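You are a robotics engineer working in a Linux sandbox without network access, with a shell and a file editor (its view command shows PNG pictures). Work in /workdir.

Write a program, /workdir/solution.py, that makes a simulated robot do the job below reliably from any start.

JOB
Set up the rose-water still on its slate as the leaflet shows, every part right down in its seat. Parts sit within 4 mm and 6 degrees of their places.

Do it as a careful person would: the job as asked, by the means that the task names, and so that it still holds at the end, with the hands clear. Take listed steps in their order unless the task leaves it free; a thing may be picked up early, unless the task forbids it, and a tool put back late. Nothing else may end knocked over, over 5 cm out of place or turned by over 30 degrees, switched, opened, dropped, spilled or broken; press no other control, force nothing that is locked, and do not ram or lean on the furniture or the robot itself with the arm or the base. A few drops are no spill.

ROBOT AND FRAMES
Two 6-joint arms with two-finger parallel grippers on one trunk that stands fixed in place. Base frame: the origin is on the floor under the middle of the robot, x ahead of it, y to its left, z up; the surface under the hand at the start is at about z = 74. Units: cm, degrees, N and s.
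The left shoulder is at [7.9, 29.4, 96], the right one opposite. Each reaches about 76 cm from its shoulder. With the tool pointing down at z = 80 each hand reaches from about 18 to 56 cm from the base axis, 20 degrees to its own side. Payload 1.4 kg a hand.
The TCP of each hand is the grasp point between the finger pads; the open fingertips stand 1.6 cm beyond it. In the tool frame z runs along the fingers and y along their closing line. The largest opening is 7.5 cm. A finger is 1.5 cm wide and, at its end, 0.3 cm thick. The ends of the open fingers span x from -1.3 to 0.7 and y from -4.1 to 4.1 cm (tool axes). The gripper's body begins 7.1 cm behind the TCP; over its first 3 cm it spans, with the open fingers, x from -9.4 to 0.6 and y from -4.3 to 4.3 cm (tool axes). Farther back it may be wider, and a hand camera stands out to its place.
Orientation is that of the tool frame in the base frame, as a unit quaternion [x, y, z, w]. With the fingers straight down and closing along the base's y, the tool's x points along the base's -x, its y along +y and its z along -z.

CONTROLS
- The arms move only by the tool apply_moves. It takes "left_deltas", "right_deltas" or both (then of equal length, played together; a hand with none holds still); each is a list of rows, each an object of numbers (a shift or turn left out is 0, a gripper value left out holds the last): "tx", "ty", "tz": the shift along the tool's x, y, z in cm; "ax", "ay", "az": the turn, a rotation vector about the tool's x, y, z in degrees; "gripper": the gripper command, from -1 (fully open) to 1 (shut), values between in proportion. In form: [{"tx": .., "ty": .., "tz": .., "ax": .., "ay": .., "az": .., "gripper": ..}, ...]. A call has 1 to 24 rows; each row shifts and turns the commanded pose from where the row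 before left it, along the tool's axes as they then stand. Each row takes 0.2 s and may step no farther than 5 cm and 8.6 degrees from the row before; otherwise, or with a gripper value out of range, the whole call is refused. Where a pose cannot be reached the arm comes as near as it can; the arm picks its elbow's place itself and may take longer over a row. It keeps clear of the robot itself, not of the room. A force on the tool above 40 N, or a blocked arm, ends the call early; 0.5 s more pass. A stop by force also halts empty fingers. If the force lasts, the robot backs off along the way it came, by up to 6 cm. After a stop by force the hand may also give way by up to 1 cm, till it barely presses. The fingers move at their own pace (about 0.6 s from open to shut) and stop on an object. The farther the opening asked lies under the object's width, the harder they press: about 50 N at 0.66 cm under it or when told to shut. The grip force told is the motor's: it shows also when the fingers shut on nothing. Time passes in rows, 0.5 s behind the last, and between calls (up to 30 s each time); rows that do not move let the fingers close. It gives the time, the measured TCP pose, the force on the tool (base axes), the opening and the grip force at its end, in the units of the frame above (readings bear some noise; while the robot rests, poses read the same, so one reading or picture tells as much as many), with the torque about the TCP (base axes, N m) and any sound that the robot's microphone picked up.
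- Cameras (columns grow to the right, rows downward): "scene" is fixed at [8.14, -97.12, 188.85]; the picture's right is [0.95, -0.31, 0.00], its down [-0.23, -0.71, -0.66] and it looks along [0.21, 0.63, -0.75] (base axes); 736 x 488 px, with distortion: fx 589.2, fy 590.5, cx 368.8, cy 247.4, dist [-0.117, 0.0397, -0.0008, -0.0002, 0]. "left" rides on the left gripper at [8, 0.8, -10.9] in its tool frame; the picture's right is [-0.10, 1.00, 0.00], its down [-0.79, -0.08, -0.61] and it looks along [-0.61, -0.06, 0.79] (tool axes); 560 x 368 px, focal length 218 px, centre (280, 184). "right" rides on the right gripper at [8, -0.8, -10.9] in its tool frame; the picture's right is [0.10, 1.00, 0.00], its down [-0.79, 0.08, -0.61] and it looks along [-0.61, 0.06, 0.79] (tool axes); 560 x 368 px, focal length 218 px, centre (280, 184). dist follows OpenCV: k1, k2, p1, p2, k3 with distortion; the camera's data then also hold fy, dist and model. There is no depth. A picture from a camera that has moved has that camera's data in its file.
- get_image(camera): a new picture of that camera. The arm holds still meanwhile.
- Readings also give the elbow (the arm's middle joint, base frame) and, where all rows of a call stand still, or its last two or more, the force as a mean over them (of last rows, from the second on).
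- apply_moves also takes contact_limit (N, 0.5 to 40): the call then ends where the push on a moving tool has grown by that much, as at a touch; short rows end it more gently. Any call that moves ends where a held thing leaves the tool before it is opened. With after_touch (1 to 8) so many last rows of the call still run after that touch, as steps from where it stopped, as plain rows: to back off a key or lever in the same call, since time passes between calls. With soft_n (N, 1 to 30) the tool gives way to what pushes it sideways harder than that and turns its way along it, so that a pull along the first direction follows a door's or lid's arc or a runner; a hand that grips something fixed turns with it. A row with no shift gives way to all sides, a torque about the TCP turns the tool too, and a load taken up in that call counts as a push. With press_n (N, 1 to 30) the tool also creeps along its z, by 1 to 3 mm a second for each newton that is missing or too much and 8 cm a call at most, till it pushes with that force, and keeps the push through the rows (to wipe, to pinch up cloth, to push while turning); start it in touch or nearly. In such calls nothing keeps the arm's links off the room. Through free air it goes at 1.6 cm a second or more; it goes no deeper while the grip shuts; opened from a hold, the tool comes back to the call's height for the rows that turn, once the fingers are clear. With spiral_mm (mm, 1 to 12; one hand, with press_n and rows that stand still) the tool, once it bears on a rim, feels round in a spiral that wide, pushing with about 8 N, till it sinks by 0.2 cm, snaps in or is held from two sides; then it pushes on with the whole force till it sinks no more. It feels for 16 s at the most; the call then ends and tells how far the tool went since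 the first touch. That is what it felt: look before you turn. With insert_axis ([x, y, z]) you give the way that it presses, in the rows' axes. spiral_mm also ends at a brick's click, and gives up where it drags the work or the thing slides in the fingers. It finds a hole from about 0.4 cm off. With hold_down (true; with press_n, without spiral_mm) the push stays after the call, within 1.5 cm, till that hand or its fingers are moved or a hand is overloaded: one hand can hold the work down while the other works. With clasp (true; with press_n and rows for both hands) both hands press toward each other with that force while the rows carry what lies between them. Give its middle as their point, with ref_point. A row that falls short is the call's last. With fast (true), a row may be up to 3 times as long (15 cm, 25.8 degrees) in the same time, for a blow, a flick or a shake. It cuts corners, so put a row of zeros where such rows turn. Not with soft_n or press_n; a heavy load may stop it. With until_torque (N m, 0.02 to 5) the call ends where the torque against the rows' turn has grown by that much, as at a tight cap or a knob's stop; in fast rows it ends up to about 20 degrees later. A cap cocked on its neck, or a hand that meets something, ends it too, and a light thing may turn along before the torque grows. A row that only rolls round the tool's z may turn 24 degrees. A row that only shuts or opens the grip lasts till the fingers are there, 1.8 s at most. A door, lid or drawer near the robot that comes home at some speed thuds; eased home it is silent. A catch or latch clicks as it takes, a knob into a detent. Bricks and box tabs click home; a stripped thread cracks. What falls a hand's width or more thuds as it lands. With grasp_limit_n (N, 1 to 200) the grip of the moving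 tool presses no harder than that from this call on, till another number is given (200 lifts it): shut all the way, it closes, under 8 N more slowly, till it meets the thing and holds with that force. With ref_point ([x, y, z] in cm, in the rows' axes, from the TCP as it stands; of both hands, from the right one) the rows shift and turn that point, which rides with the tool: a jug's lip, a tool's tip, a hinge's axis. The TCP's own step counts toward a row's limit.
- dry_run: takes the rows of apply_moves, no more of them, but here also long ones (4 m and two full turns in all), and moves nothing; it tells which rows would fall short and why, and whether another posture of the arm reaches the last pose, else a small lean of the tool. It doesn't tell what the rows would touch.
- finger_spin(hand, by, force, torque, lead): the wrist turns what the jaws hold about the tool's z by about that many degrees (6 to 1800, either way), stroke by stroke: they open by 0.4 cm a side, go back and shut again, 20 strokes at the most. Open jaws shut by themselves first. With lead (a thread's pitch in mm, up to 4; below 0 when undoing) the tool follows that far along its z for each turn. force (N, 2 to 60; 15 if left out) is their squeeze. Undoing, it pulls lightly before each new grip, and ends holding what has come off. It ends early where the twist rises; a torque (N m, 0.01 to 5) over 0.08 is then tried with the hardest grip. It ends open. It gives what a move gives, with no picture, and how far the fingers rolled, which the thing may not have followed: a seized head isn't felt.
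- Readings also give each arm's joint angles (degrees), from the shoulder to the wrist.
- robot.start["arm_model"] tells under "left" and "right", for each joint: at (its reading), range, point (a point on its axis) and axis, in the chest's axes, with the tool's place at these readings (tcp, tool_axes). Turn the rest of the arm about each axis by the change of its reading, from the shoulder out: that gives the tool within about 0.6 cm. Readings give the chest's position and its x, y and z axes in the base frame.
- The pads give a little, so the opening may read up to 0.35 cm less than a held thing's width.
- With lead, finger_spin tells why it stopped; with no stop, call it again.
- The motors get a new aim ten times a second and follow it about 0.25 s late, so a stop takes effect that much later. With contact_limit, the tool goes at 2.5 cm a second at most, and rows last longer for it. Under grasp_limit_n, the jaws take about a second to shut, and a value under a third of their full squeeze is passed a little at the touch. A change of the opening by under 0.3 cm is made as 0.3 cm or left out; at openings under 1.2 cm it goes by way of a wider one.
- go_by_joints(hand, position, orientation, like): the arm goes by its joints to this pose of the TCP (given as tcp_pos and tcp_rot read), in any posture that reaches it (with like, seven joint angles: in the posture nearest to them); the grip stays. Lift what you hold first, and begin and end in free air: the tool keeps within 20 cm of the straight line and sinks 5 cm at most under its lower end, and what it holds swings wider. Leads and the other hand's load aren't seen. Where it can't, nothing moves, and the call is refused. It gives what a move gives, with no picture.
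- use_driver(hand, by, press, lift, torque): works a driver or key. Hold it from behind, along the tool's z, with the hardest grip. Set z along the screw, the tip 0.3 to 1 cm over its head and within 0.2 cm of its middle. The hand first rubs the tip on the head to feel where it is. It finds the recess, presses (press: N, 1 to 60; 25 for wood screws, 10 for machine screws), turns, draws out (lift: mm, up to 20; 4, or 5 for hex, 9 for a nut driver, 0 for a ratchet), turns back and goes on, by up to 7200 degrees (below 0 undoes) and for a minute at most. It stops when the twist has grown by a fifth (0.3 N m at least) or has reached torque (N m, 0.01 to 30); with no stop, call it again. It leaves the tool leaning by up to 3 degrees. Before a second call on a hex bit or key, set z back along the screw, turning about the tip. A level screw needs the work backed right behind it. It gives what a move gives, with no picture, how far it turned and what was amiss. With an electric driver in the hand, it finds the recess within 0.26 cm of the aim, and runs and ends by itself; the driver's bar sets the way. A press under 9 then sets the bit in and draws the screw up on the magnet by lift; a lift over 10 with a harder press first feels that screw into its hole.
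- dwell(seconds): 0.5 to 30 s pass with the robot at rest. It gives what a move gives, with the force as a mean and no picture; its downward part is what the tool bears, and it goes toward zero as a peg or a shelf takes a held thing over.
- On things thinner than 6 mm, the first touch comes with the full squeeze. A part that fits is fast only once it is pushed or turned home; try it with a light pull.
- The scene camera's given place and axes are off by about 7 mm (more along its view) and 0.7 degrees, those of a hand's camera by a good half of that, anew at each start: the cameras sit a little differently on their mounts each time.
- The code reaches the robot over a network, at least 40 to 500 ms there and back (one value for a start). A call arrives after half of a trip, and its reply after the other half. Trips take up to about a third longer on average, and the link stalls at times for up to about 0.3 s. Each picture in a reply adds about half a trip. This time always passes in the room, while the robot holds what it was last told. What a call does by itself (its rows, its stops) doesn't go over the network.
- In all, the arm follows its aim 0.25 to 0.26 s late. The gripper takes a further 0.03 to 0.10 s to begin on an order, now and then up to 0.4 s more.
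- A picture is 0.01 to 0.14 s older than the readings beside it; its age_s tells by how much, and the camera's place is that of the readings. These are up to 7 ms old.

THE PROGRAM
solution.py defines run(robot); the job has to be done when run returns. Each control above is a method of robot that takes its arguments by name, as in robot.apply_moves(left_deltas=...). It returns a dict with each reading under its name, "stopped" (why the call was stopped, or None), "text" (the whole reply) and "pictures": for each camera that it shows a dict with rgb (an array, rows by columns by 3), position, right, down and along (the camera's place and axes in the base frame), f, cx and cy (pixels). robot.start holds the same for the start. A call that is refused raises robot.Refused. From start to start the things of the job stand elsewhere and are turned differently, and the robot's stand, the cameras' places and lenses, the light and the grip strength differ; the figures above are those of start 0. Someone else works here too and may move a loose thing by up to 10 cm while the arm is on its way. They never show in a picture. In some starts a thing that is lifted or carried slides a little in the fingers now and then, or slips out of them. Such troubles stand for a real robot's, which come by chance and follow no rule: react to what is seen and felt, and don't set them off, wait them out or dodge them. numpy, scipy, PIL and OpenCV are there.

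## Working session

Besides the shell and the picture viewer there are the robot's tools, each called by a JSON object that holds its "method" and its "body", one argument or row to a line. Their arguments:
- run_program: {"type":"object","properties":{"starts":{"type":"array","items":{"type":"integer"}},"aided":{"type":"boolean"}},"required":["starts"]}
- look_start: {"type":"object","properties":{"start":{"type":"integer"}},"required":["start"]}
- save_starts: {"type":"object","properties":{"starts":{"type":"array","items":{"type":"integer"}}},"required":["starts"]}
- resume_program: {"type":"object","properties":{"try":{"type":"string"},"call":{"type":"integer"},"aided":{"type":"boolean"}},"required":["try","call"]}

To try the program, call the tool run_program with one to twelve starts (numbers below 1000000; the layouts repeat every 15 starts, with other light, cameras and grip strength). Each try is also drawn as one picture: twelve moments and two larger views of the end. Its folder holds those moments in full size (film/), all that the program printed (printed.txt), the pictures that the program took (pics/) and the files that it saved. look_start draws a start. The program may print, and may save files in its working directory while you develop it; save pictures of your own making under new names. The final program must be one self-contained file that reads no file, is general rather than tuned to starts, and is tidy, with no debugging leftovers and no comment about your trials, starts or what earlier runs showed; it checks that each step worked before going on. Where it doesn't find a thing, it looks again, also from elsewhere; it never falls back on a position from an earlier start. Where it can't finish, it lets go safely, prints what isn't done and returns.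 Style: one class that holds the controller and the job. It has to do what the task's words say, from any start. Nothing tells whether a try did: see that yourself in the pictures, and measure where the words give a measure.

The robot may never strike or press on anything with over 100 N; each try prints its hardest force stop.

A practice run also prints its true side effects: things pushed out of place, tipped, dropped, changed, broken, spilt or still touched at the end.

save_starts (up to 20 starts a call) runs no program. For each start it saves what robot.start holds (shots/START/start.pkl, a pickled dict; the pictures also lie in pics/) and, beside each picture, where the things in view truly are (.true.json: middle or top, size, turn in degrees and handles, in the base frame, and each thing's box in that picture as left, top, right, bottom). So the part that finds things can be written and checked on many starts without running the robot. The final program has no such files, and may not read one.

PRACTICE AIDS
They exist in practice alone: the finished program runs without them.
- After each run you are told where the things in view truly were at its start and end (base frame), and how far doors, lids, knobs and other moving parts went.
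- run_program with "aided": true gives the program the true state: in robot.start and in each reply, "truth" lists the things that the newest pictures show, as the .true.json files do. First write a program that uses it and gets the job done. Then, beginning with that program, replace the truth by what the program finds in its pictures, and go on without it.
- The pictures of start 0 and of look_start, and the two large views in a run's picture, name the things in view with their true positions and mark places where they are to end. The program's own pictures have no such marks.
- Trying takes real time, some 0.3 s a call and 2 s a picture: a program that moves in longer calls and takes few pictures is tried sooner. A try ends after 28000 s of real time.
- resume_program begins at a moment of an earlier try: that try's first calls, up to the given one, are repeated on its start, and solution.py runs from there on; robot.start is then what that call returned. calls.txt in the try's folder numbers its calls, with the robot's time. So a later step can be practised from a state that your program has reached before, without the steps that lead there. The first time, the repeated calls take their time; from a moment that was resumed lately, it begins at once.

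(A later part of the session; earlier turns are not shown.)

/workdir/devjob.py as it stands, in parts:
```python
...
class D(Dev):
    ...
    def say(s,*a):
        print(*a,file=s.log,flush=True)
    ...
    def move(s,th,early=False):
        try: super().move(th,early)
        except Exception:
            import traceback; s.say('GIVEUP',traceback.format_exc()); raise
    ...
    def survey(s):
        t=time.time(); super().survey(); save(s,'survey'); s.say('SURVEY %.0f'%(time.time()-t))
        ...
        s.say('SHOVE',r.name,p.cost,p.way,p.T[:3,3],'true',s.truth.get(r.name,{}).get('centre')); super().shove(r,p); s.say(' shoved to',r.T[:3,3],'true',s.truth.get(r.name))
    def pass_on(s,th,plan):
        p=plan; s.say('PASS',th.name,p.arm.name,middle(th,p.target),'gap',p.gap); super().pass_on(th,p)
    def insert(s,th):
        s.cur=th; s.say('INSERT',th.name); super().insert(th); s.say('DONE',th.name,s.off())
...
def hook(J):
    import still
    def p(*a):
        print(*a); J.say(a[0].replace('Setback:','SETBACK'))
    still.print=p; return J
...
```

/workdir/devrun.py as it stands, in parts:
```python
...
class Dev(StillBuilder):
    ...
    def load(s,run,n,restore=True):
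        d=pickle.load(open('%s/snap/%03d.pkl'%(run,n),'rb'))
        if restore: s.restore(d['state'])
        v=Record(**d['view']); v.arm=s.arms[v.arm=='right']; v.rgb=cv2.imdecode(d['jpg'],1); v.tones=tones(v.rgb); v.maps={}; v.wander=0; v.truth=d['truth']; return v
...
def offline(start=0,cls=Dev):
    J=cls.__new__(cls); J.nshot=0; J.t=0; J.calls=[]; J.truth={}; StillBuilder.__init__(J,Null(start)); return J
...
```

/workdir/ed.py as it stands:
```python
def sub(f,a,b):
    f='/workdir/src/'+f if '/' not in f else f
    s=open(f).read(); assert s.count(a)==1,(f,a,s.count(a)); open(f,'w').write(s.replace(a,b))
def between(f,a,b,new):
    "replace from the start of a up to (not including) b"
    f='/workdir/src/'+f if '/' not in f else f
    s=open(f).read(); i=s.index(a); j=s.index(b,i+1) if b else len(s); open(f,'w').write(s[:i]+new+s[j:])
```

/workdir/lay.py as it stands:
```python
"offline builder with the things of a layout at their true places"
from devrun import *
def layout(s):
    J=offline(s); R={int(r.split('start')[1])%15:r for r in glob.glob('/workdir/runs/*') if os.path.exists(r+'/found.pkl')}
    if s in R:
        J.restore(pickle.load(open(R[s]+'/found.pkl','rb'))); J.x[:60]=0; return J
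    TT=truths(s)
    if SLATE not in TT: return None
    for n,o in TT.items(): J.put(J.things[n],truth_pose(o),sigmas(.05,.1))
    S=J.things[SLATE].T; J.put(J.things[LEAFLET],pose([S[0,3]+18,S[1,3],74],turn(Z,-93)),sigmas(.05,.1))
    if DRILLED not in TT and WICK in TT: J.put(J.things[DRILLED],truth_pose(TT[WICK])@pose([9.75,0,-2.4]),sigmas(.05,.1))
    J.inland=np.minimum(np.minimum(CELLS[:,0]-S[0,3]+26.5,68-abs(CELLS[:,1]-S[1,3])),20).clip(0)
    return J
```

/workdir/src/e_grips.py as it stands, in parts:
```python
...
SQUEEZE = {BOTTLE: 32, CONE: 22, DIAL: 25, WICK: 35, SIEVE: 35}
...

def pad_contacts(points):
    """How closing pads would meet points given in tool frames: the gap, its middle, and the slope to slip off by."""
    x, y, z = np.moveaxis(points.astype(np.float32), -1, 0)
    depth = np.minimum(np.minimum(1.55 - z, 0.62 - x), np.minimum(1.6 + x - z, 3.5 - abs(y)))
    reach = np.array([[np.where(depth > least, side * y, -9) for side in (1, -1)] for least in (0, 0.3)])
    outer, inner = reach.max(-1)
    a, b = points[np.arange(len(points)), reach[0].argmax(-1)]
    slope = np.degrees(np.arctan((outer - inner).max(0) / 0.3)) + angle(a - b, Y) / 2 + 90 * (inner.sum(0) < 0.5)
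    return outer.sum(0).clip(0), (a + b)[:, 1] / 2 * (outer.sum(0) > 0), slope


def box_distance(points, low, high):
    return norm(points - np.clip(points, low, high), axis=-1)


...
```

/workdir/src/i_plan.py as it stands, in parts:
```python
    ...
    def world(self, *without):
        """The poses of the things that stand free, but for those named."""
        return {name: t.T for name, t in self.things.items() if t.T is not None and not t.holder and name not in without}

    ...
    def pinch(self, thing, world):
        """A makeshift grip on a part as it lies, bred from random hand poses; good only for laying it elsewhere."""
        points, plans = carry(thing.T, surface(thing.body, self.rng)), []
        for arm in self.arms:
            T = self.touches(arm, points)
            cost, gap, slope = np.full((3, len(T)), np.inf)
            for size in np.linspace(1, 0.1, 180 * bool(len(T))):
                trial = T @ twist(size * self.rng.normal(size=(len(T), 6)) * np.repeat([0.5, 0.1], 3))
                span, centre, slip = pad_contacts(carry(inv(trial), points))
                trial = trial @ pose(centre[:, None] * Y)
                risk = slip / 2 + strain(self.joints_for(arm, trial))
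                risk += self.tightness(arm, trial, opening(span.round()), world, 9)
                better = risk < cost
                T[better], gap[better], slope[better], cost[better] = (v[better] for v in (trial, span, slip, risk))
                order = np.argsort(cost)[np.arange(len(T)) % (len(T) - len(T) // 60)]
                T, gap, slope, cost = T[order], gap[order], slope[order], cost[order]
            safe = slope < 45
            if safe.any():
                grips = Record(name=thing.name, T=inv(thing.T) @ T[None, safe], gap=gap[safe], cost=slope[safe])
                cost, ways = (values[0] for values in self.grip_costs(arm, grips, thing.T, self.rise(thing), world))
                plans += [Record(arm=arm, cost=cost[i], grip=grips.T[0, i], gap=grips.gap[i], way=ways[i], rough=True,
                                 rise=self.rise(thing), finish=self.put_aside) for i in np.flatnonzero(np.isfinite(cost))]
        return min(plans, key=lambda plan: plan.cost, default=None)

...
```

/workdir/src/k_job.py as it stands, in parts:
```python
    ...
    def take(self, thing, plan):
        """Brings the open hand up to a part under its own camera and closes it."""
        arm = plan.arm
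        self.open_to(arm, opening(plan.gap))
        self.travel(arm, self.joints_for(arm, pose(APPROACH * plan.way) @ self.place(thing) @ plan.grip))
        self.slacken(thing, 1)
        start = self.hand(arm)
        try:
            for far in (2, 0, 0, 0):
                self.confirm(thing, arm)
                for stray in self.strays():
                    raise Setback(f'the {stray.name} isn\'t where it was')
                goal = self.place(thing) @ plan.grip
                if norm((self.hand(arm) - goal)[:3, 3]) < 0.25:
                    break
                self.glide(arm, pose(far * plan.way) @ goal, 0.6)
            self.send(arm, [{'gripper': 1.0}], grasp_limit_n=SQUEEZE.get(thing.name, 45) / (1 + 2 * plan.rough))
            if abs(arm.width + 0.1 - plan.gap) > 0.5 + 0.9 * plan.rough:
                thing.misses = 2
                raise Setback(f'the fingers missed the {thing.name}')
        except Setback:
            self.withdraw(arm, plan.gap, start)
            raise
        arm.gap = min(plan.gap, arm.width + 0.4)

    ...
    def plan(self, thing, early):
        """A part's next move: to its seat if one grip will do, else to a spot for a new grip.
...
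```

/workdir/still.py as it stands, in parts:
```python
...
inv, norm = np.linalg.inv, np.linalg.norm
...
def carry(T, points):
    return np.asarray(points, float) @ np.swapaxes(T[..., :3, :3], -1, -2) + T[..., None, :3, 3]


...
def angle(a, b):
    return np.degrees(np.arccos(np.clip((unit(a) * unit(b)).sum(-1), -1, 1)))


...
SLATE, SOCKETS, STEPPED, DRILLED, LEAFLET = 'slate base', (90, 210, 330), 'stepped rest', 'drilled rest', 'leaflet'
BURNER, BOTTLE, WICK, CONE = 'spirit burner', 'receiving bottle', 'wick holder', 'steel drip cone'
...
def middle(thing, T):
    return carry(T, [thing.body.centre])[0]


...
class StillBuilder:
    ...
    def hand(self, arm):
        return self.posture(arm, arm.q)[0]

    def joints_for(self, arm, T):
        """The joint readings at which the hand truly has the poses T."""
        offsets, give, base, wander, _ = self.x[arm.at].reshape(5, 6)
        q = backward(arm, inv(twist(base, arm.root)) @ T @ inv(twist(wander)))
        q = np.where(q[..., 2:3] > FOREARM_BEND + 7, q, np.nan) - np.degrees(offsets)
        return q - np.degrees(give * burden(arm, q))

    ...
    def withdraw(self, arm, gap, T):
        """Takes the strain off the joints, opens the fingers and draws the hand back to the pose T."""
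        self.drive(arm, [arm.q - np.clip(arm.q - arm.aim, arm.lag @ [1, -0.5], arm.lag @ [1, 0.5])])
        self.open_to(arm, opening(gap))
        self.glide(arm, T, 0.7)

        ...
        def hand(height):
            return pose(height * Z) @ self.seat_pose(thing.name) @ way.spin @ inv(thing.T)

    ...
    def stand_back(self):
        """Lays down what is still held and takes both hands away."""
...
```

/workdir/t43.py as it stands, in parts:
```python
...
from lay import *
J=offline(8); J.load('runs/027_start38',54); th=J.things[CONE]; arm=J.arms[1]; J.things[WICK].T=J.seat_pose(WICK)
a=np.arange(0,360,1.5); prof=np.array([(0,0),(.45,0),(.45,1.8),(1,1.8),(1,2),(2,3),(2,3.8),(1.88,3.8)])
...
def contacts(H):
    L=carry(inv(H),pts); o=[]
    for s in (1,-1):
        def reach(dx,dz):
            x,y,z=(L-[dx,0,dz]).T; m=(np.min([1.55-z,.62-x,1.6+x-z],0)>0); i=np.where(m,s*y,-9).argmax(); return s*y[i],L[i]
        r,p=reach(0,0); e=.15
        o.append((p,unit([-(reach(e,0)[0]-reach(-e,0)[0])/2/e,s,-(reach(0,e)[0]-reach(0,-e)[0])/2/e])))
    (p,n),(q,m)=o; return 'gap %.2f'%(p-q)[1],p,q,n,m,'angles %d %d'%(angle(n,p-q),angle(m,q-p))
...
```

{"method": "resume_program", "body": {
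  "try": "027_start38",
  "call": 131,
  "aided": true
}}

```text
start 38: the program ran to its end; ended at 669 s after 111 calls; force stops 0; side effects: none; picture: runs/031_start38/film.png
truly, at the start (base frame, cm): spirit burner middle [40.0, 17.7, 75.6], turned -115.0 degrees; wick holder middle [73.6, -22.6, 77.9], turned -101.0 degrees; black stove ring middle [69.1, 25.7, 78.0], turned -68.0 degrees; copper boiler middle [52.5, 43.4, 78.4], turned -86.0 degrees; petal sieve middle [53.8, 22.3, 75.4], turned 174.0 degrees; petal column middle [39.9, 42.3, 76.9], turned -164.0 degrees; copper helmet middle [40.2, 27.3, 77.4], turned -82.0 degrees; receiving bottle middle [39.3, -19.1, 77.3], turned 116.0 degrees; steel drip cone middle [76.1, -39.6, 75.3], turned 71.0 degrees; black tripod middle [46.0, -44.9, 79.9], turned 84.0 degrees; cooler pot middle [44.1, -30.1, 77.8], turned -76.0 degrees; cooling coil middle [59.0, -48.0, 79.9], turned -100.0 degrees; vapour pipe middle [40.0, 0.5, 79.7], turned -86.0 degrees; dial thermometer middle [48.5, -10.5, 75.5], turned 76.0 degrees; stepped rest middle [40.0, 0.5, 77.4], turned -86.0 degrees; slate base middle [59.8, 0.0, 75.3], turned -90.0 degrees
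truly, at the end (base frame, cm): spirit burner middle [59.8, 7.5, 77.4], turned -123.0 degrees; wick holder middle [59.8, 7.4, 79.4], turned -81.0 degrees; black stove ring middle [69.1, 25.7, 78.0], turned -68.0 degrees; copper boiler middle [52.5, 43.4, 78.4], turned -86.0 degrees; petal sieve middle [53.8, 22.3, 75.4], turned 174.0 degrees; petal column middle [39.9, 42.3, 76.9], turned -164.0 degrees; copper helmet middle [40.2, 27.3, 77.4], turned -82.0 degrees; receiving bottle middle [59.8, -8.5, 79.1], turned 119.0 degrees; steel drip cone middle [59.9, -8.4, 82.5], turned 98.0 degrees; black tripod middle [46.0, -44.9, 79.9], turned 84.0 degrees; cooler pot middle [44.1, -30.1, 77.8], turned -76.0 degrees; cooling coil middle [59.0, -48.0, 79.9], turned -100.0 degrees; vapour pipe middle [40.0, 0.5, 79.7], turned -86.0 degrees; dial thermometer middle [48.5, -10.5, 75.5], turned 76.0 degrees
Setback: the right hand can't reach there.
Setback: the fingers missed the steel drip cone.
Setback: the steel drip cone isn't where it was.
Setback: the steel drip cone isn't where it was.
```

```bash
cd /workdir && cut -c1-220 runs/031_start38/log.txt | head -90
```

```text
SHOVE drilled rest 6.022942008225009 [ 0.18  0.98 -0.  ] [ 73.09 -41.63  78.09] true None
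 look 55 r 0.78/50  true c[71.7, -32.2, 75.7] foot 74.0 tilt 0
  glide err [-0.12 -0.06 -0.32] 0.3 
 look 56 r 0.74/71  true c[71.7, -32.2, 75.7] foot 74.0 tilt 0
  glide err [0.02 0.09 0.01] 0.2 
  glide err [ 0.16 -1.42  0.23] 2.0 
 look 57 r 0.78/76  true c[72.2, -30.2, 75.7] foot 74.0 tilt 0
  glide err [ 0.3  -1.67  0.91] 2.6 
 look 58 r 0.75/73  true c[72.3, -28.8, 75.7] foot 74.0 tilt 0
  glide err [ 0.53 -1.59  0.81] 3.0 
 look 59 r 0.75/71  true c[72.4, -28.1, 75.7] foot 74.0 tilt 0
  glide err [ 0.22 -0.04  0.28] 0.4 
  glide err [0.18 0.05 0.05] 0.3 
 shoved to [ 72.69 -27.45  74.02] true {'name': 'drilled rest', 'centre': [72.4, -28.1, 75.7], 'size': [24.5, 7.0, 3.4], 'yaw': -99.0, 'tilt': 0, 'foot_top_z': [74.0, 77.4]}
 look 60 r 0.54/47  true c[76.1, -39.6, 75.3] foot 71.9 tilt 62 dril:0.03/27
PICK steel drip cone right cost 8.9 pitch 57 set_down t=378
 look 61 r 0.70/19  true c[76.1, -39.6, 75.3] foot 71.9 tilt 62
  glide err [-0.02 -0.05 -0.19] 0.4 
 look 62 r 0.51/16  true c[76.1, -39.6, 75.3] foot 71.9 tilt 62
  glide err [-0.02  0.13  0.25] 0.4 
SETBACK the right hand can't reach there.
PICK steel drip cone right cost 3.5 pitch 61 put_aside t=401
 look 63 r 0.70/17  true c[76.1, -39.6, 75.3] foot 71.9 tilt 62
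  glide err [-0.06 -0.14 -0.04] 0.3 
 look 64 r  true c[76.1, -39.6, 75.3] foot 71.9 tilt 62 dril:0.04/25
  glide err [-0.14  0.14  0.12] 0.2 
 look 65 r  true c[76.1, -39.6, 75.3] foot 71.9 tilt 62
  glide err [ 0.36 -0.24  0.15] 0.7 
SETBACK the fingers missed the steel drip cone.
LOSE steel drip cone [ 76.07 -38.26  74.23] [76.1, -39.6, 75.3]
 look 66 r  
SEARCH ['cone'] cone[ 76.7 -39.2  75.3] t62 0.43/0.34 cone[60.8 -8.2 82.5] t7 0.22/0.13 cone[ 73.4 -41.4  78.5] t30 0.20/0.11 cone[ 73.4 -41.2  75.3] t62 0.19/0.11
 look 67 r  
 look 68 r  
 look 69 r  
SEARCH ['cone'] cone[ 76.6 -39.2  75.2] t62 0.59/0.51 cone[60.6 -7.8 82.4] t7 0.30/0.21 cone[80.3 26.4 75.3] t62 0.21/0.16 cone[79.9 30.6 75.3] t62 0.14/0.09
FOUND steel drip cone [ 76.61 -39.23  75.16] 62 0.51 true [75.9, -39.7, 75.2] 63
PICK steel drip cone right cost 41.9 pitch 58 insert t=477
 look 70 r 0.67/28  true c[75.9, -39.7, 75.2] foot 72.2 tilt 63
  glide err [ 0.11  0.11 -0.03] 0.3 
 look 71 r 0.66/27  true c[75.9, -39.7, 75.2] foot 72.2 tilt 63
  glide err [ 0.05 -0.04  0.11] 0.6 
 look 72 r 0.61/28  true c[75.9, -39.7, 75.2] foot 72.2 tilt 63
  glide err [0.17 0.04 0.13] 0.6 
 look 73* r 0.70/26  true c[75.9, -39.7, 75.2] foot 72.2 tilt 63
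  glide err [ 0.12 -0.09 -0.05] 0.6 
  glide err [-0.03  0.08  0.46] 0.3 
 look 74 r 0.10/76 0.09/76 0.09/75  true c[75.9, -40.6, 80.3] foot 77.3 tilt 32 cone:0.10/76 cone:0.09/76 cone:0.09/75
SETBACK the steel drip cone isn't where it was.
RECOVER width 0.82
 look 75 r 0.10/76 0.09/76 0.09/75  true c[75.9, -40.6, 80.3] foot 77.3 tilt 32 cone:0.10/76 cone:0.09/76 cone:0.09/75
ASIDE steel drip cone 2
SET_DOWN steel drip cone [ 58.31 -30.    74.4 ] [0.89 0.   0.46]
  glide err [0.36 0.09 0.25] 0.4 
  glide err [-0.17  0.01 -0.42] 0.4 
  glide err [-0.    0.03  0.12] 0.2 
 look 76 r 0.09/67 0.01/70 0.41/71  true c[59.8, -29.3, 75.2] foot 71.8 tilt 63 cone:0.09/67 cone:0.01/70
SETBACK the steel drip cone isn't where it was.
LOSE steel drip cone [ 58.12 -29.99  74.4 ] [59.8, -29.3, 75.2]
 look 77 r  
 look 78 r  
 look 79 r  
SEARCH ['cone'] cone[ 60.5 -28.9  75.2] t62 0.54/0.46 cone[81.6 29.5 76.2] t76 0.25/0.17 cone[60.5 -7.9 82.4] t8 0.24/0.15 cone[79.5 27.2 75.3] t62 0.19/0.14
 look 80 r  
 look 81 r  
 look 82 r  
SEARCH ['cone'] cone[ 60.4 -28.8  75.3] t62 0.60/0.52 cone[59.8 -8.4 82.3] t8 0.28/0.19 cone[80.7 28.3 75.3] t62 0.25/0.17 cone[79.  26.2 75.3] t62 0.22/0.16
FOUND steel drip cone [ 60.37 -28.85  75.3 ] 62 0.52 true [59.8, -29.3, 75.2] 63
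PICK steel drip cone right cost 3.0 pitch 22 insert t=593
 look 83* r 0.51/61  true c[59.8, -29.3, 75.2] foot 71.8 tilt 63
  glide err [0.19 0.11 0.02] 0.7 
 look 84 r 0.61/73  true c[59.8, -29.3, 75.2] foot 71.8 tilt 63
  glide err [-0.18 -0.11  0.04] 0.5 
 look 85 r 0.66/80  true c[59.8, -29.3, 75.2] foot 71.8 tilt 63
  glide err [ 0.01 -0.03 -0.14] 0.4 
 look 86 r 0.68/78  true c[59.7, -29.4, 79.1] foot 75.7 tilt 63
 width 3.88 gap 4.0
INSERT steel drip cone
 look 87 r 0.71/78 off [-0.01  0.    4.6 ] tilt 0.3 true c[59.8, -8.6, 87.0] foot 85.1 tilt 1
 look 88 l 0.54/13 off [-0.14 -0.05  4.46] tilt 0.4 true c[59.8, -8.5, 87.0] foot 85.0 tilt 1
  glide err [ 0.   -0.09 -0.19] 0.1 off [ 0.01 -0.09  3.31] tilt 0.1
  glide err [ 0.01 -0.05 -0.12] 0.4 off [-0.01 -0.07  2.48] tilt 0.5
 look 90 rl 0.67/78 0.56/15 off [0.04 0.02 2.55] tilt 0.5 true c[59.9, -8.5, 85.0] foot 83.1 tilt 1
  glide err [ 0.   -0.04 -0.07] 0.4 off [-0.   -0.06  2.02] tilt 0.4
  glide err [-0.14 -0.17 -0.71] 0.8 off [-0.19 -0.19  0.83] tilt 0.9
 look 92 rl 0.67/68 0.58/13 off [-0.08 -0.04  0.93] tilt 1.1 true c[59.8, -8.5, 83.4] foot 81.4 tilt 1
  glide err [-0.01  0.04 -0.04] 0.4 off [-0.06  0.03 -0.09] tilt 0.1
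  glide err [ 0.24 -0.17  0.47] 0.8 off [-0.06  0.03 -0.09] tilt 0.1
 look 94 rl 0.61/54 0.68/17 off [0.08 0.05 0.08] tilt 0.8 true c[59.9, -8.4, 82.5] foot 80.6 tilt 0
DONE steel drip cone off [0.08 0.05 0.08] tilt 0.8
```

```bash
cd /workdir && sed -n 200,225p runs/031_start38/calls.txt | cut -c1-150; ls runs/031_start38/ runs/031_start38/pics | head -60; cat > t49.py <<'E'
from lay import *
J=offline(8); arm=J.arms[1]; im=[]
for n in (62,63,64,65,66,73):
    v=J.load('runs/031_start38',n); th=J.things[CONE]; o=[o for o in v.truth if o['name']==CONE]
    print(n,pickle.load(open('runs/031_start38/snap/%03d.pkl'%n,'rb'))['t'],arm.q.round(),arm.width,J.hand(arm)[:3,3],th.T is not None and carry(inv(J.hand(arm)),[middle(th,th.T)])[0],J.hand(arm)[:3,1],o and o[0]['centre'])
    im.append(cv2.resize(v.rgb[90:280,160:400,::-1],None,fx=2,fy=2,interpolation=cv2.INTER_CUBIC))
cv2.imwrite('v/a.png',np.vstack([np.hstack(im[:3]),np.hstack(im[3:])]))
E
python3 t49.py
```

```text
200 558.6 s apply_moves
201 559.0 s get_image
202 562.5 s apply_moves
203 562.9 s get_image
204 567.8 s apply_moves
205 568.2 s get_image
206 572.8 s apply_moves
207 584.7 s apply_moves
208 585.1 s get_image
209 588.5 s apply_moves
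210 588.9 s get_image
211 593.8 s apply_moves
212 594.2 s get_image
213 610.6 s apply_moves
214 614.9 s apply_moves
215 615.3 s get_image
216 618.8 s apply_moves
217 619.2 s get_image
218 621.6 s apply_moves
219 622.0 s get_image
220 625.0 s apply_moves
221 627.4 s apply_moves
222 627.8 s get_image
223 632.5 s apply_moves
224 632.9 s get_image
225 638.2 s apply_moves
runs/031_start38/:
calls.txt
film
film.png
log.txt
pics
printed.txt
snap
solution.py

runs/031_start38/pics:
157_left.json
157_left.png
162_right.json
162_right.png
164_right.json
164_right.png
167_right.json
167_right.png
170_right.json
170_right.png
172_right.json
172_right.png
175_right.json
175_right.png
179_right.json
179_right.png
181_right.json
181_right.png
186_right.json
186_right.png
188_right.json
188_right.png
190_right.json
190_right.png
199_right.json
199_right.png
202_right.json
202_right.png
205_right.json
205_right.png
207_right.json
207_right.png
211_right.json
211_right.png
213_right.json
213_right.png
215_right.json
215_right.png
217_right.json
217_right.png
221_right.json
221_right.png
223_right.json
223_right.png
231_right.json
231_right.png
236_right.json
236_right.png
238_right.json
62 397.1 [-10.  82.  34.  11.  94.  34.] 6.99 [ 75.44 -40.06  77.76] [1.62 0.1  2.68] [0.51 0.75 0.43] [76.1, -39.6, 75.3]
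63 419.2 [-11.  65.  68. -12.  91.  35.] 6.99 [ 72.15 -39.84  80.03] [ 2.41 -0.02  6.61] [0.44 0.75 0.49] [76.1, -39.6, 75.3]
64 422.4 [-11.  75.  51.  -7.  91.  34.] 6.99 [ 75.16 -40.5   78.28] [2.41 0.1  3.03] [0.43 0.76 0.49] [76.1, -39.6, 75.3]
65 425.1 [-11.  83.  37.   0.  91.  34.] 6.99 [ 76.81 -40.59  77.48] [ 2.3  -0.15  1.22] [0.43 0.76 0.49] [76.1, -39.6, 75.3]
66 457.4 [ -8.  52.  17.  85.  73. -29.] 0.58 [ 57.05 -33.58 103.24] False [-0.43  0.9  -0.01] [75.9, -39.7, 75.2]
73 509.6 [-6. 84. 30.  9. 96. -8.] 4.85 [ 76.31 -39.37  77.94] [2.21 0.56 1.38] [ 0.13  0.98 -0.17] [75.9, -39.7, 75.2]
```

View /workdir/v/a.png

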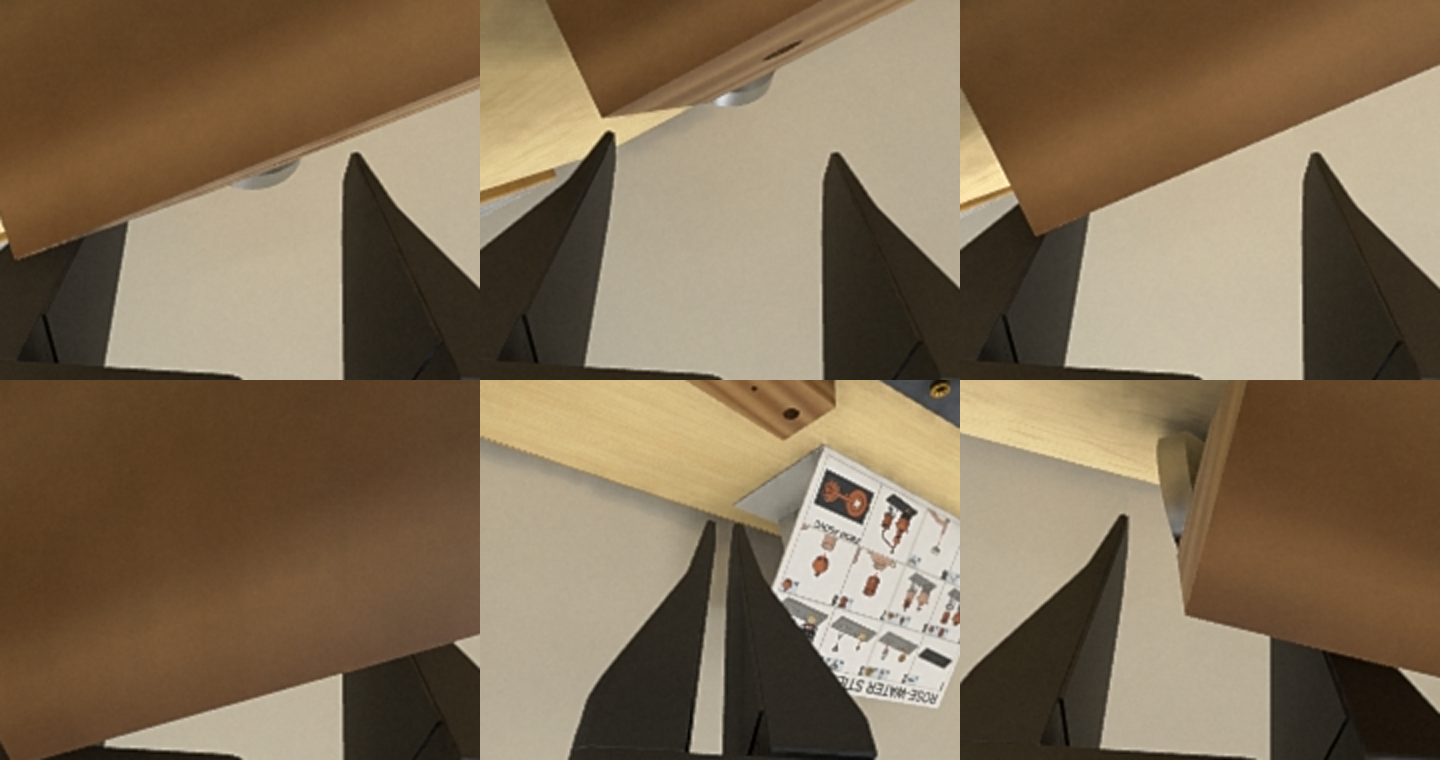

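```bash
cd /workdir && python3 - <<'E'
from ed import *
between('e_grips.py',"def pad_contacts(","def box_distance",'''def pad_contacts(points):
    """How closing pads would meet points given in tool frames: the gap, its middle, and the risk of slipping off."""
    x, y, z = np.moveaxis(points.astype(np.float32), -1, 0)
    depth = np.minimum(np.minimum(1.55 - z, 0.62 - x), np.minimum(1.6 + x - z, 3.5 - abs(y)))
    reach = np.array([[np.where(depth > least, side * y, -9) for side in (1, -1)] for least in (0, 0.3, 0.55, 0.8)])
    outer, inner, *deeper = reach.max(-1)
    a, b = points[np.arange(len(points)), reach[0].argmax(-1)]
    slope = np.degrees(np.arctan((outer - inner).max(0) / 0.3)) + angle(a - b, Y) / 2 + 90 * (inner.sum(0) < 0.5)
    shallow = 8 * np.minimum(outer - deeper, 0.6).max(1).sum(0)
    return outer.sum(0).clip(0), (a + b)[:, 1] / 2 * (outer.sum(0) > 0), slope + shallow


''')
sub('i_plan.py',"safe = slope < 45","safe = slope < 52")
sub('k_job.py',"grasp_limit_n=SQUEEZE.get(thing.name, 45) / (1 + 2 * plan.rough))","grasp_limit_n=SQUEEZE.get(thing.name, 45) * (0.4 if plan.rough else 1))")
E
python3 build.py; cat > t46.py <<'E'
from lay import *
import t43
cv2.setNumThreads(1)
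J=offline(8); J.load('runs/031_start38',62); th=J.things[CONE]; R=J.things[DRILLED]; arm=J.arms[1]
for k in range(6):
    t=time.time(); p=J.pinch(th,J.world()); H=th.T@p.grip
    print('%.1f gap %.1f'%(p.cost,p.gap),t43.contacts(H)[-1],carry(inv(p.grip),[3.4*Z])[0],J.joints_for(arm,H).round(),'%.1fs'%(time.time()-t))
E
sed -i "s/J=offline(8); J.load('runs\/027_start38',54)/J=offline(8); J.load('runs\/031_start38',62)/" t43.py; python3 t46.py
```

```text
7.5 gap 4.2 angles 2 3 [0.72 0.01 1.5 ] [-9. 86. 30.  6. 99. 35.] 5.8s
7.5 gap 4.3 angles 3 3 [0.74 0.01 1.51] [-9. 85. 32.  5. 97. 35.] 5.4s
6.9 gap 4.2 angles 10 9 [ 0.9  -0.03  1.72] [-11.  83.  37.  -0.  90.  36.] 6.1s
8.2 gap 4.2 angles 2 3 [0.86 0.06 1.5 ] [-10.  85.  31.   5.  97.  35.] 5.6s
7.4 gap 4.1 angles 3 3 [ 0.63 -0.06  1.42] [-9. 87. 29.  7. 97. 34.] 6.5s
10.6 gap 4.1 angles 4 4 [0.65 0.05 1.48] [-10.  87.  29.   7.  96.  34.] 6.2s
```

```bash
cd /workdir && cat >> devjob.py <<'E'
def first(robot,count):
    J=hook(D(robot))
    try:
        J.survey()
        for n in STEPS: J.move(J.things[n],True)
        for n in list(STEPS)[:count]: J.move(J.things[n])
    except Setback as e: print('GAVE UP',e)
    J.stand_back()
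E
python3 - <<'E'
from ed import *
sub('/workdir/devjob.py',"    def pass_on(s,th,plan):","    def withdraw(s,arm,gap,T):\n        if abs(arm.width-gap)>.5: s.say('  WITHDRAW width',arm.width,'gap',gap)\n        super().withdraw(arm,gap,T)\n    def pass_on(s,th,plan):")
E
cat > solution.py <<'E'
import sys; sys.path.insert(0,'/workdir')
from devjob import *
def run(robot): first(robot,4)
E
```

```text
(no output)
```

{"method": "run_program", "body": {
  "starts": [53,68,83,98],
  "aided": true
}}

```text
start 53: the program ran to its end; ended at 481 s after 203 calls; force stops 0; side effects: none; picture: runs/032_start53/film.png
truly, at the start (base frame, cm): spirit burner middle [40.0, 17.7, 75.6], turned -115.0 degrees; wick holder middle [73.6, -22.6, 77.9], turned -101.0 degrees; black stove ring middle [69.1, 25.7, 78.0], turned -68.0 degrees; copper boiler middle [52.4, 43.4, 78.4], turned -86.0 degrees; petal sieve middle [53.7, 22.3, 75.4], turned 174.0 degrees; petal column middle [39.8, 42.3, 76.9], turned -164.0 degrees; copper helmet middle [40.2, 27.4, 77.4], turned -82.0 degrees; receiving bottle middle [39.4, -19.1, 77.3], turned 116.0 degrees; steel drip cone middle [76.1, -39.6, 75.3], turned 71.0 degrees; black tripod middle [46.0, -44.9, 79.9], turned 84.0 degrees; cooler pot middle [44.1, -30.1, 77.8], turned -76.0 degrees; cooling coil middle [59.0, -48.0, 79.9], turned -99.0 degrees; vapour pipe middle [40.0, 0.5, 79.7], turned -86.0 degrees; dial thermometer middle [48.5, -10.5, 75.5], turned 76.0 degrees
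truly, at the end (base frame, cm): spirit burner middle [59.8, 7.5, 77.4], turned -124.0 degrees; wick holder middle [59.8, 7.5, 79.4], turned -70.0 degrees; black stove ring middle [69.1, 25.7, 78.0], turned -68.0 degrees; copper boiler middle [52.4, 43.4, 78.4], turned -86.0 degrees; petal sieve middle [53.7, 22.3, 75.4], turned 174.0 degrees; petal column middle [39.8, 42.3, 76.9], turned -164.0 degrees; copper helmet middle [40.2, 27.4, 77.4], turned -82.0 degrees; receiving bottle middle [59.9, -8.4, 79.1], turned 118.0 degrees; steel drip cone middle [59.8, -8.4, 82.5], turned 146.0 degrees; black tripod middle [46.0, -44.9, 79.9], turned 84.0 degrees; cooler pot middle [44.1, -30.1, 77.8], turned -76.0 degrees; cooling coil middle [59.0, -48.0, 79.9], turned -99.0 degrees; vapour pipe middle [40.0, 0.5, 79.7], turned -86.0 degrees; dial thermometer middle [48.5, -10.5, 75.5], turned 76.0 degrees
Setback: the right hand can't reach there.

start 68: the program ran to its end; ended at 713 s after 204 calls; force stops 0; side effects: none; picture: runs/032_start68/film.png
truly, at the start (base frame, cm): spirit burner middle [40.0, 17.7, 75.6], turned -115.0 degrees; wick holder middle [73.6, -22.6, 77.9], turned -101.0 degrees; black stove ring middle [69.1, 25.7, 78.0], turned -68.0 degrees; copper boiler middle [52.4, 43.4, 78.4], turned -86.0 degrees; petal sieve middle [53.7, 22.3, 75.4], turned 174.0 degrees; petal column middle [39.8, 42.3, 76.9], turned -164.0 degrees; copper helmet middle [40.2, 27.4, 77.4], turned -82.0 degrees; receiving bottle middle [39.4, -19.1, 77.3], turned 116.0 degrees; steel drip cone middle [76.1, -39.6, 75.3], turned 71.0 degrees; black tripod middle [46.0, -44.9, 79.9], turned 84.0 degrees; cooler pot middle [44.1,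 -30.1, 77.8], turned -76.0 degrees; cooling coil middle [59.0, -48.0, 79.9], turned -99.0 degrees; vapour pipe middle [40.0, 0.5, 79.7], turned -86.0 degrees; dial thermometer middle [48.5, -10.5, 75.5], turned 76.0 degrees
truly, at the end (base frame, cm): spirit burner middle [59.9, 7.5, 77.4], turned -127.0 degrees; wick holder middle [59.8, 7.4, 79.4], turned -70.0 degrees; black stove ring middle [69.1, 25.7, 78.0], turned -68.0 degrees; copper boiler middle [52.4, 43.4, 78.4], turned -86.0 degrees; petal sieve middle [53.7, 22.3, 75.4], turned 174.0 degrees; petal column middle [39.8, 42.3, 76.9], turned -164.0 degrees; copper helmet middle [40.2, 27.4, 77.4], turned -82.0 degrees; receiving bottle middle [59.9, -8.5, 79.1], turned 111.0 degrees; steel drip cone middle [76.1, -38.5, 75.2], turned 84.0 degrees; black tripod middle [46.0, -44.9, 79.9], turned 84.0 degrees; cooler pot middle [44.1, -30.1, 77.8], turned -76.0 degrees; cooling coil middle [59.0, -48.0, 79.9], turned -99.0 degrees; vapour pipe middle [40.0, 0.5, 79.7], turned -86.0 degrees; dial thermometer middle [48.5, -10.5, 75.5], turned 76.0 degrees
Setback: the right hand can't reach there.
Setback: the fingers missed the steel drip cone.
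Setback: no grip suits the steel drip cone as it seems to lie.
Setback: no grip suits the steel drip cone as it seems to lie.
Setback: the right hand can't reach there.
GAVE UP the steel drip cone could not be seated

start 83: the program ran to its end; ended at 573 s after 243 calls; force stops 0; side effects: none; picture: runs/032_start83/film.png
truly, at the start (base frame, cm): spirit burner middle [40.0, 17.7, 75.6], turned -115.0 degrees; wick holder middle [73.6, -22.6, 77.9], turned -101.0 degrees; black stove ring middle [69.1, 25.7, 78.0], turned -68.0 degrees; copper boiler middle [52.5, 43.4, 78.4], turned -86.0 degrees; petal sieve middle [53.8, 22.3, 75.4], turned 174.0 degrees; petal column middle [39.9, 42.3, 76.9], turned -164.0 degrees; copper helmet middle [40.2, 27.3, 77.4], turned -82.0 degrees; receiving bottle middle [39.3, -19.1, 77.3], turned 116.0 degrees; steel drip cone middle [76.1, -39.6, 75.3], turned 71.0 degrees; black tripod middle [46.0, -44.9, 79.9], turned 84.0 degrees; cooler pot middle [44.1, -30.1, 77.8], turned -76.0 degrees; cooling coil middle [59.0, -48.0, 79.9], turned -100.0 degrees; vapour pipe middle [40.0, 0.5, 79.7], turned -86.0 degrees; dial thermometer middle [48.5, -10.5, 75.5], turned 76.0 degrees
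truly, at the end (base frame, cm): spirit burner middle [59.8, 7.6, 77.4], turned -121.0 degrees; wick holder middle [59.8, 7.6, 79.4], turned -70.0 degrees; black stove ring middle [69.1, 25.7, 78.0], turned -68.0 degrees; copper boiler middle [52.5, 43.4, 78.4], turned -86.0 degrees; petal sieve middle [53.8, 22.3, 75.4], turned 174.0 degrees; petal column middle [39.9, 42.3, 76.9], turned -164.0 degrees; copper helmet middle [44.3, 31.4, 77.4], turned -83.0 degrees; receiving bottle middle [59.8, -8.4, 79.1], turned 115.0 degrees; steel drip cone middle [59.8, -8.4, 82.5], turned 6.0 degrees; black tripod middle [46.0, -44.9, 79.9], turned 84.0 degrees; cooler pot middle [44.1, -30.1, 77.8], turned -76.0 degrees; cooling coil middle [59.0, -48.0, 79.9], turned -100.0 degrees; vapour pipe middle [40.0, 0.5, 79.7], turned -86.0 degrees; dial thermometer middle [48.5, -10.5, 75.5], turned 76.0 degrees
Setback: the copper helmet isn't where it was.
Setback: the drilled rest isn't where it was.
Setback: the steel drip cone isn't where it was.

start 98: the program ran to its end; ended at 844 s after 288 calls; force stops 0; side effects: none; picture: runs/032_start98/film.png
truly, at the start (base frame, cm): spirit burner middle [40.0, 17.7, 75.6], turned -115.0 degrees; wick holder middle [73.6, -22.6, 77.9], turned -101.0 degrees; black stove ring middle [69.1, 25.7, 78.0], turned -68.0 degrees; copper boiler middle [52.5, 43.4, 78.4], turned -86.0 degrees; petal sieve middle [53.8, 22.3, 75.4], turned 174.0 degrees; petal column middle [39.9, 42.3, 76.9], turned -164.0 degrees; copper helmet middle [40.2, 27.3, 77.4], turned -82.0 degrees; receiving bottle middle [39.3, -19.1, 77.3], turned 116.0 degrees; steel drip cone middle [76.1, -39.6, 75.3], turned 71.0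 degrees; black tripod middle [46.0, -44.9, 79.9], turned 84.0 degrees; cooler pot middle [44.1, -30.1, 77.8], turned -76.0 degrees; cooling coil middle [59.0, -48.0, 79.9], turned -100.0 degrees; vapour pipe middle [40.0, 0.5, 79.7], turned -86.0 degrees; dial thermometer middle [48.5, -10.5, 75.5], turned 76.0 degrees; stepped rest middle [40.0, 0.5, 77.4], turned -86.0 degrees; slate base middle [59.8, 0.0, 75.3], turned -90.0 degrees
truly, at the end (base frame, cm): spirit burner middle [59.8, 7.4, 77.4], turned -123.0 degrees; wick holder middle [59.8, 7.5, 79.4], turned -71.0 degrees; black stove ring middle [69.1, 25.7, 78.0], turned -68.0 degrees; copper boiler middle [52.5, 43.4, 78.4], turned -86.0 degrees; petal sieve middle [53.8, 22.3, 75.4], turned 174.0 degrees; petal column middle [39.9, 42.3, 76.9], turned -164.0 degrees; copper helmet middle [40.2, 27.3, 77.4], turned -82.0 degrees; receiving bottle middle [59.8, -8.5, 79.1], turned 141.0 degrees; steel drip cone middle [59.9, -8.4, 82.5], turned 113.0 degrees; black tripod middle [46.0, -44.9, 79.9], turned 84.0 degrees; cooler pot middle [44.1, -30.1, 77.8], turned -76.0 degrees; cooling coil middle [59.0, -48.0, 79.9], turned -100.0 degrees; vapour pipe middle [40.0, 0.5, 79.7], turned -86.0 degrees; dial thermometer middle [48.5, -10.5, 75.5], turned 76.0 degrees
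Setback: the receiving bottle isn't where it was.
Setback: the right hand can't reach there.
Setback: the drilled rest isn't where it was.
Setback: the drilled rest isn't where it was.
Setback: the drilled rest isn't where it was.
Setback: the drilled rest isn't where it was.
```

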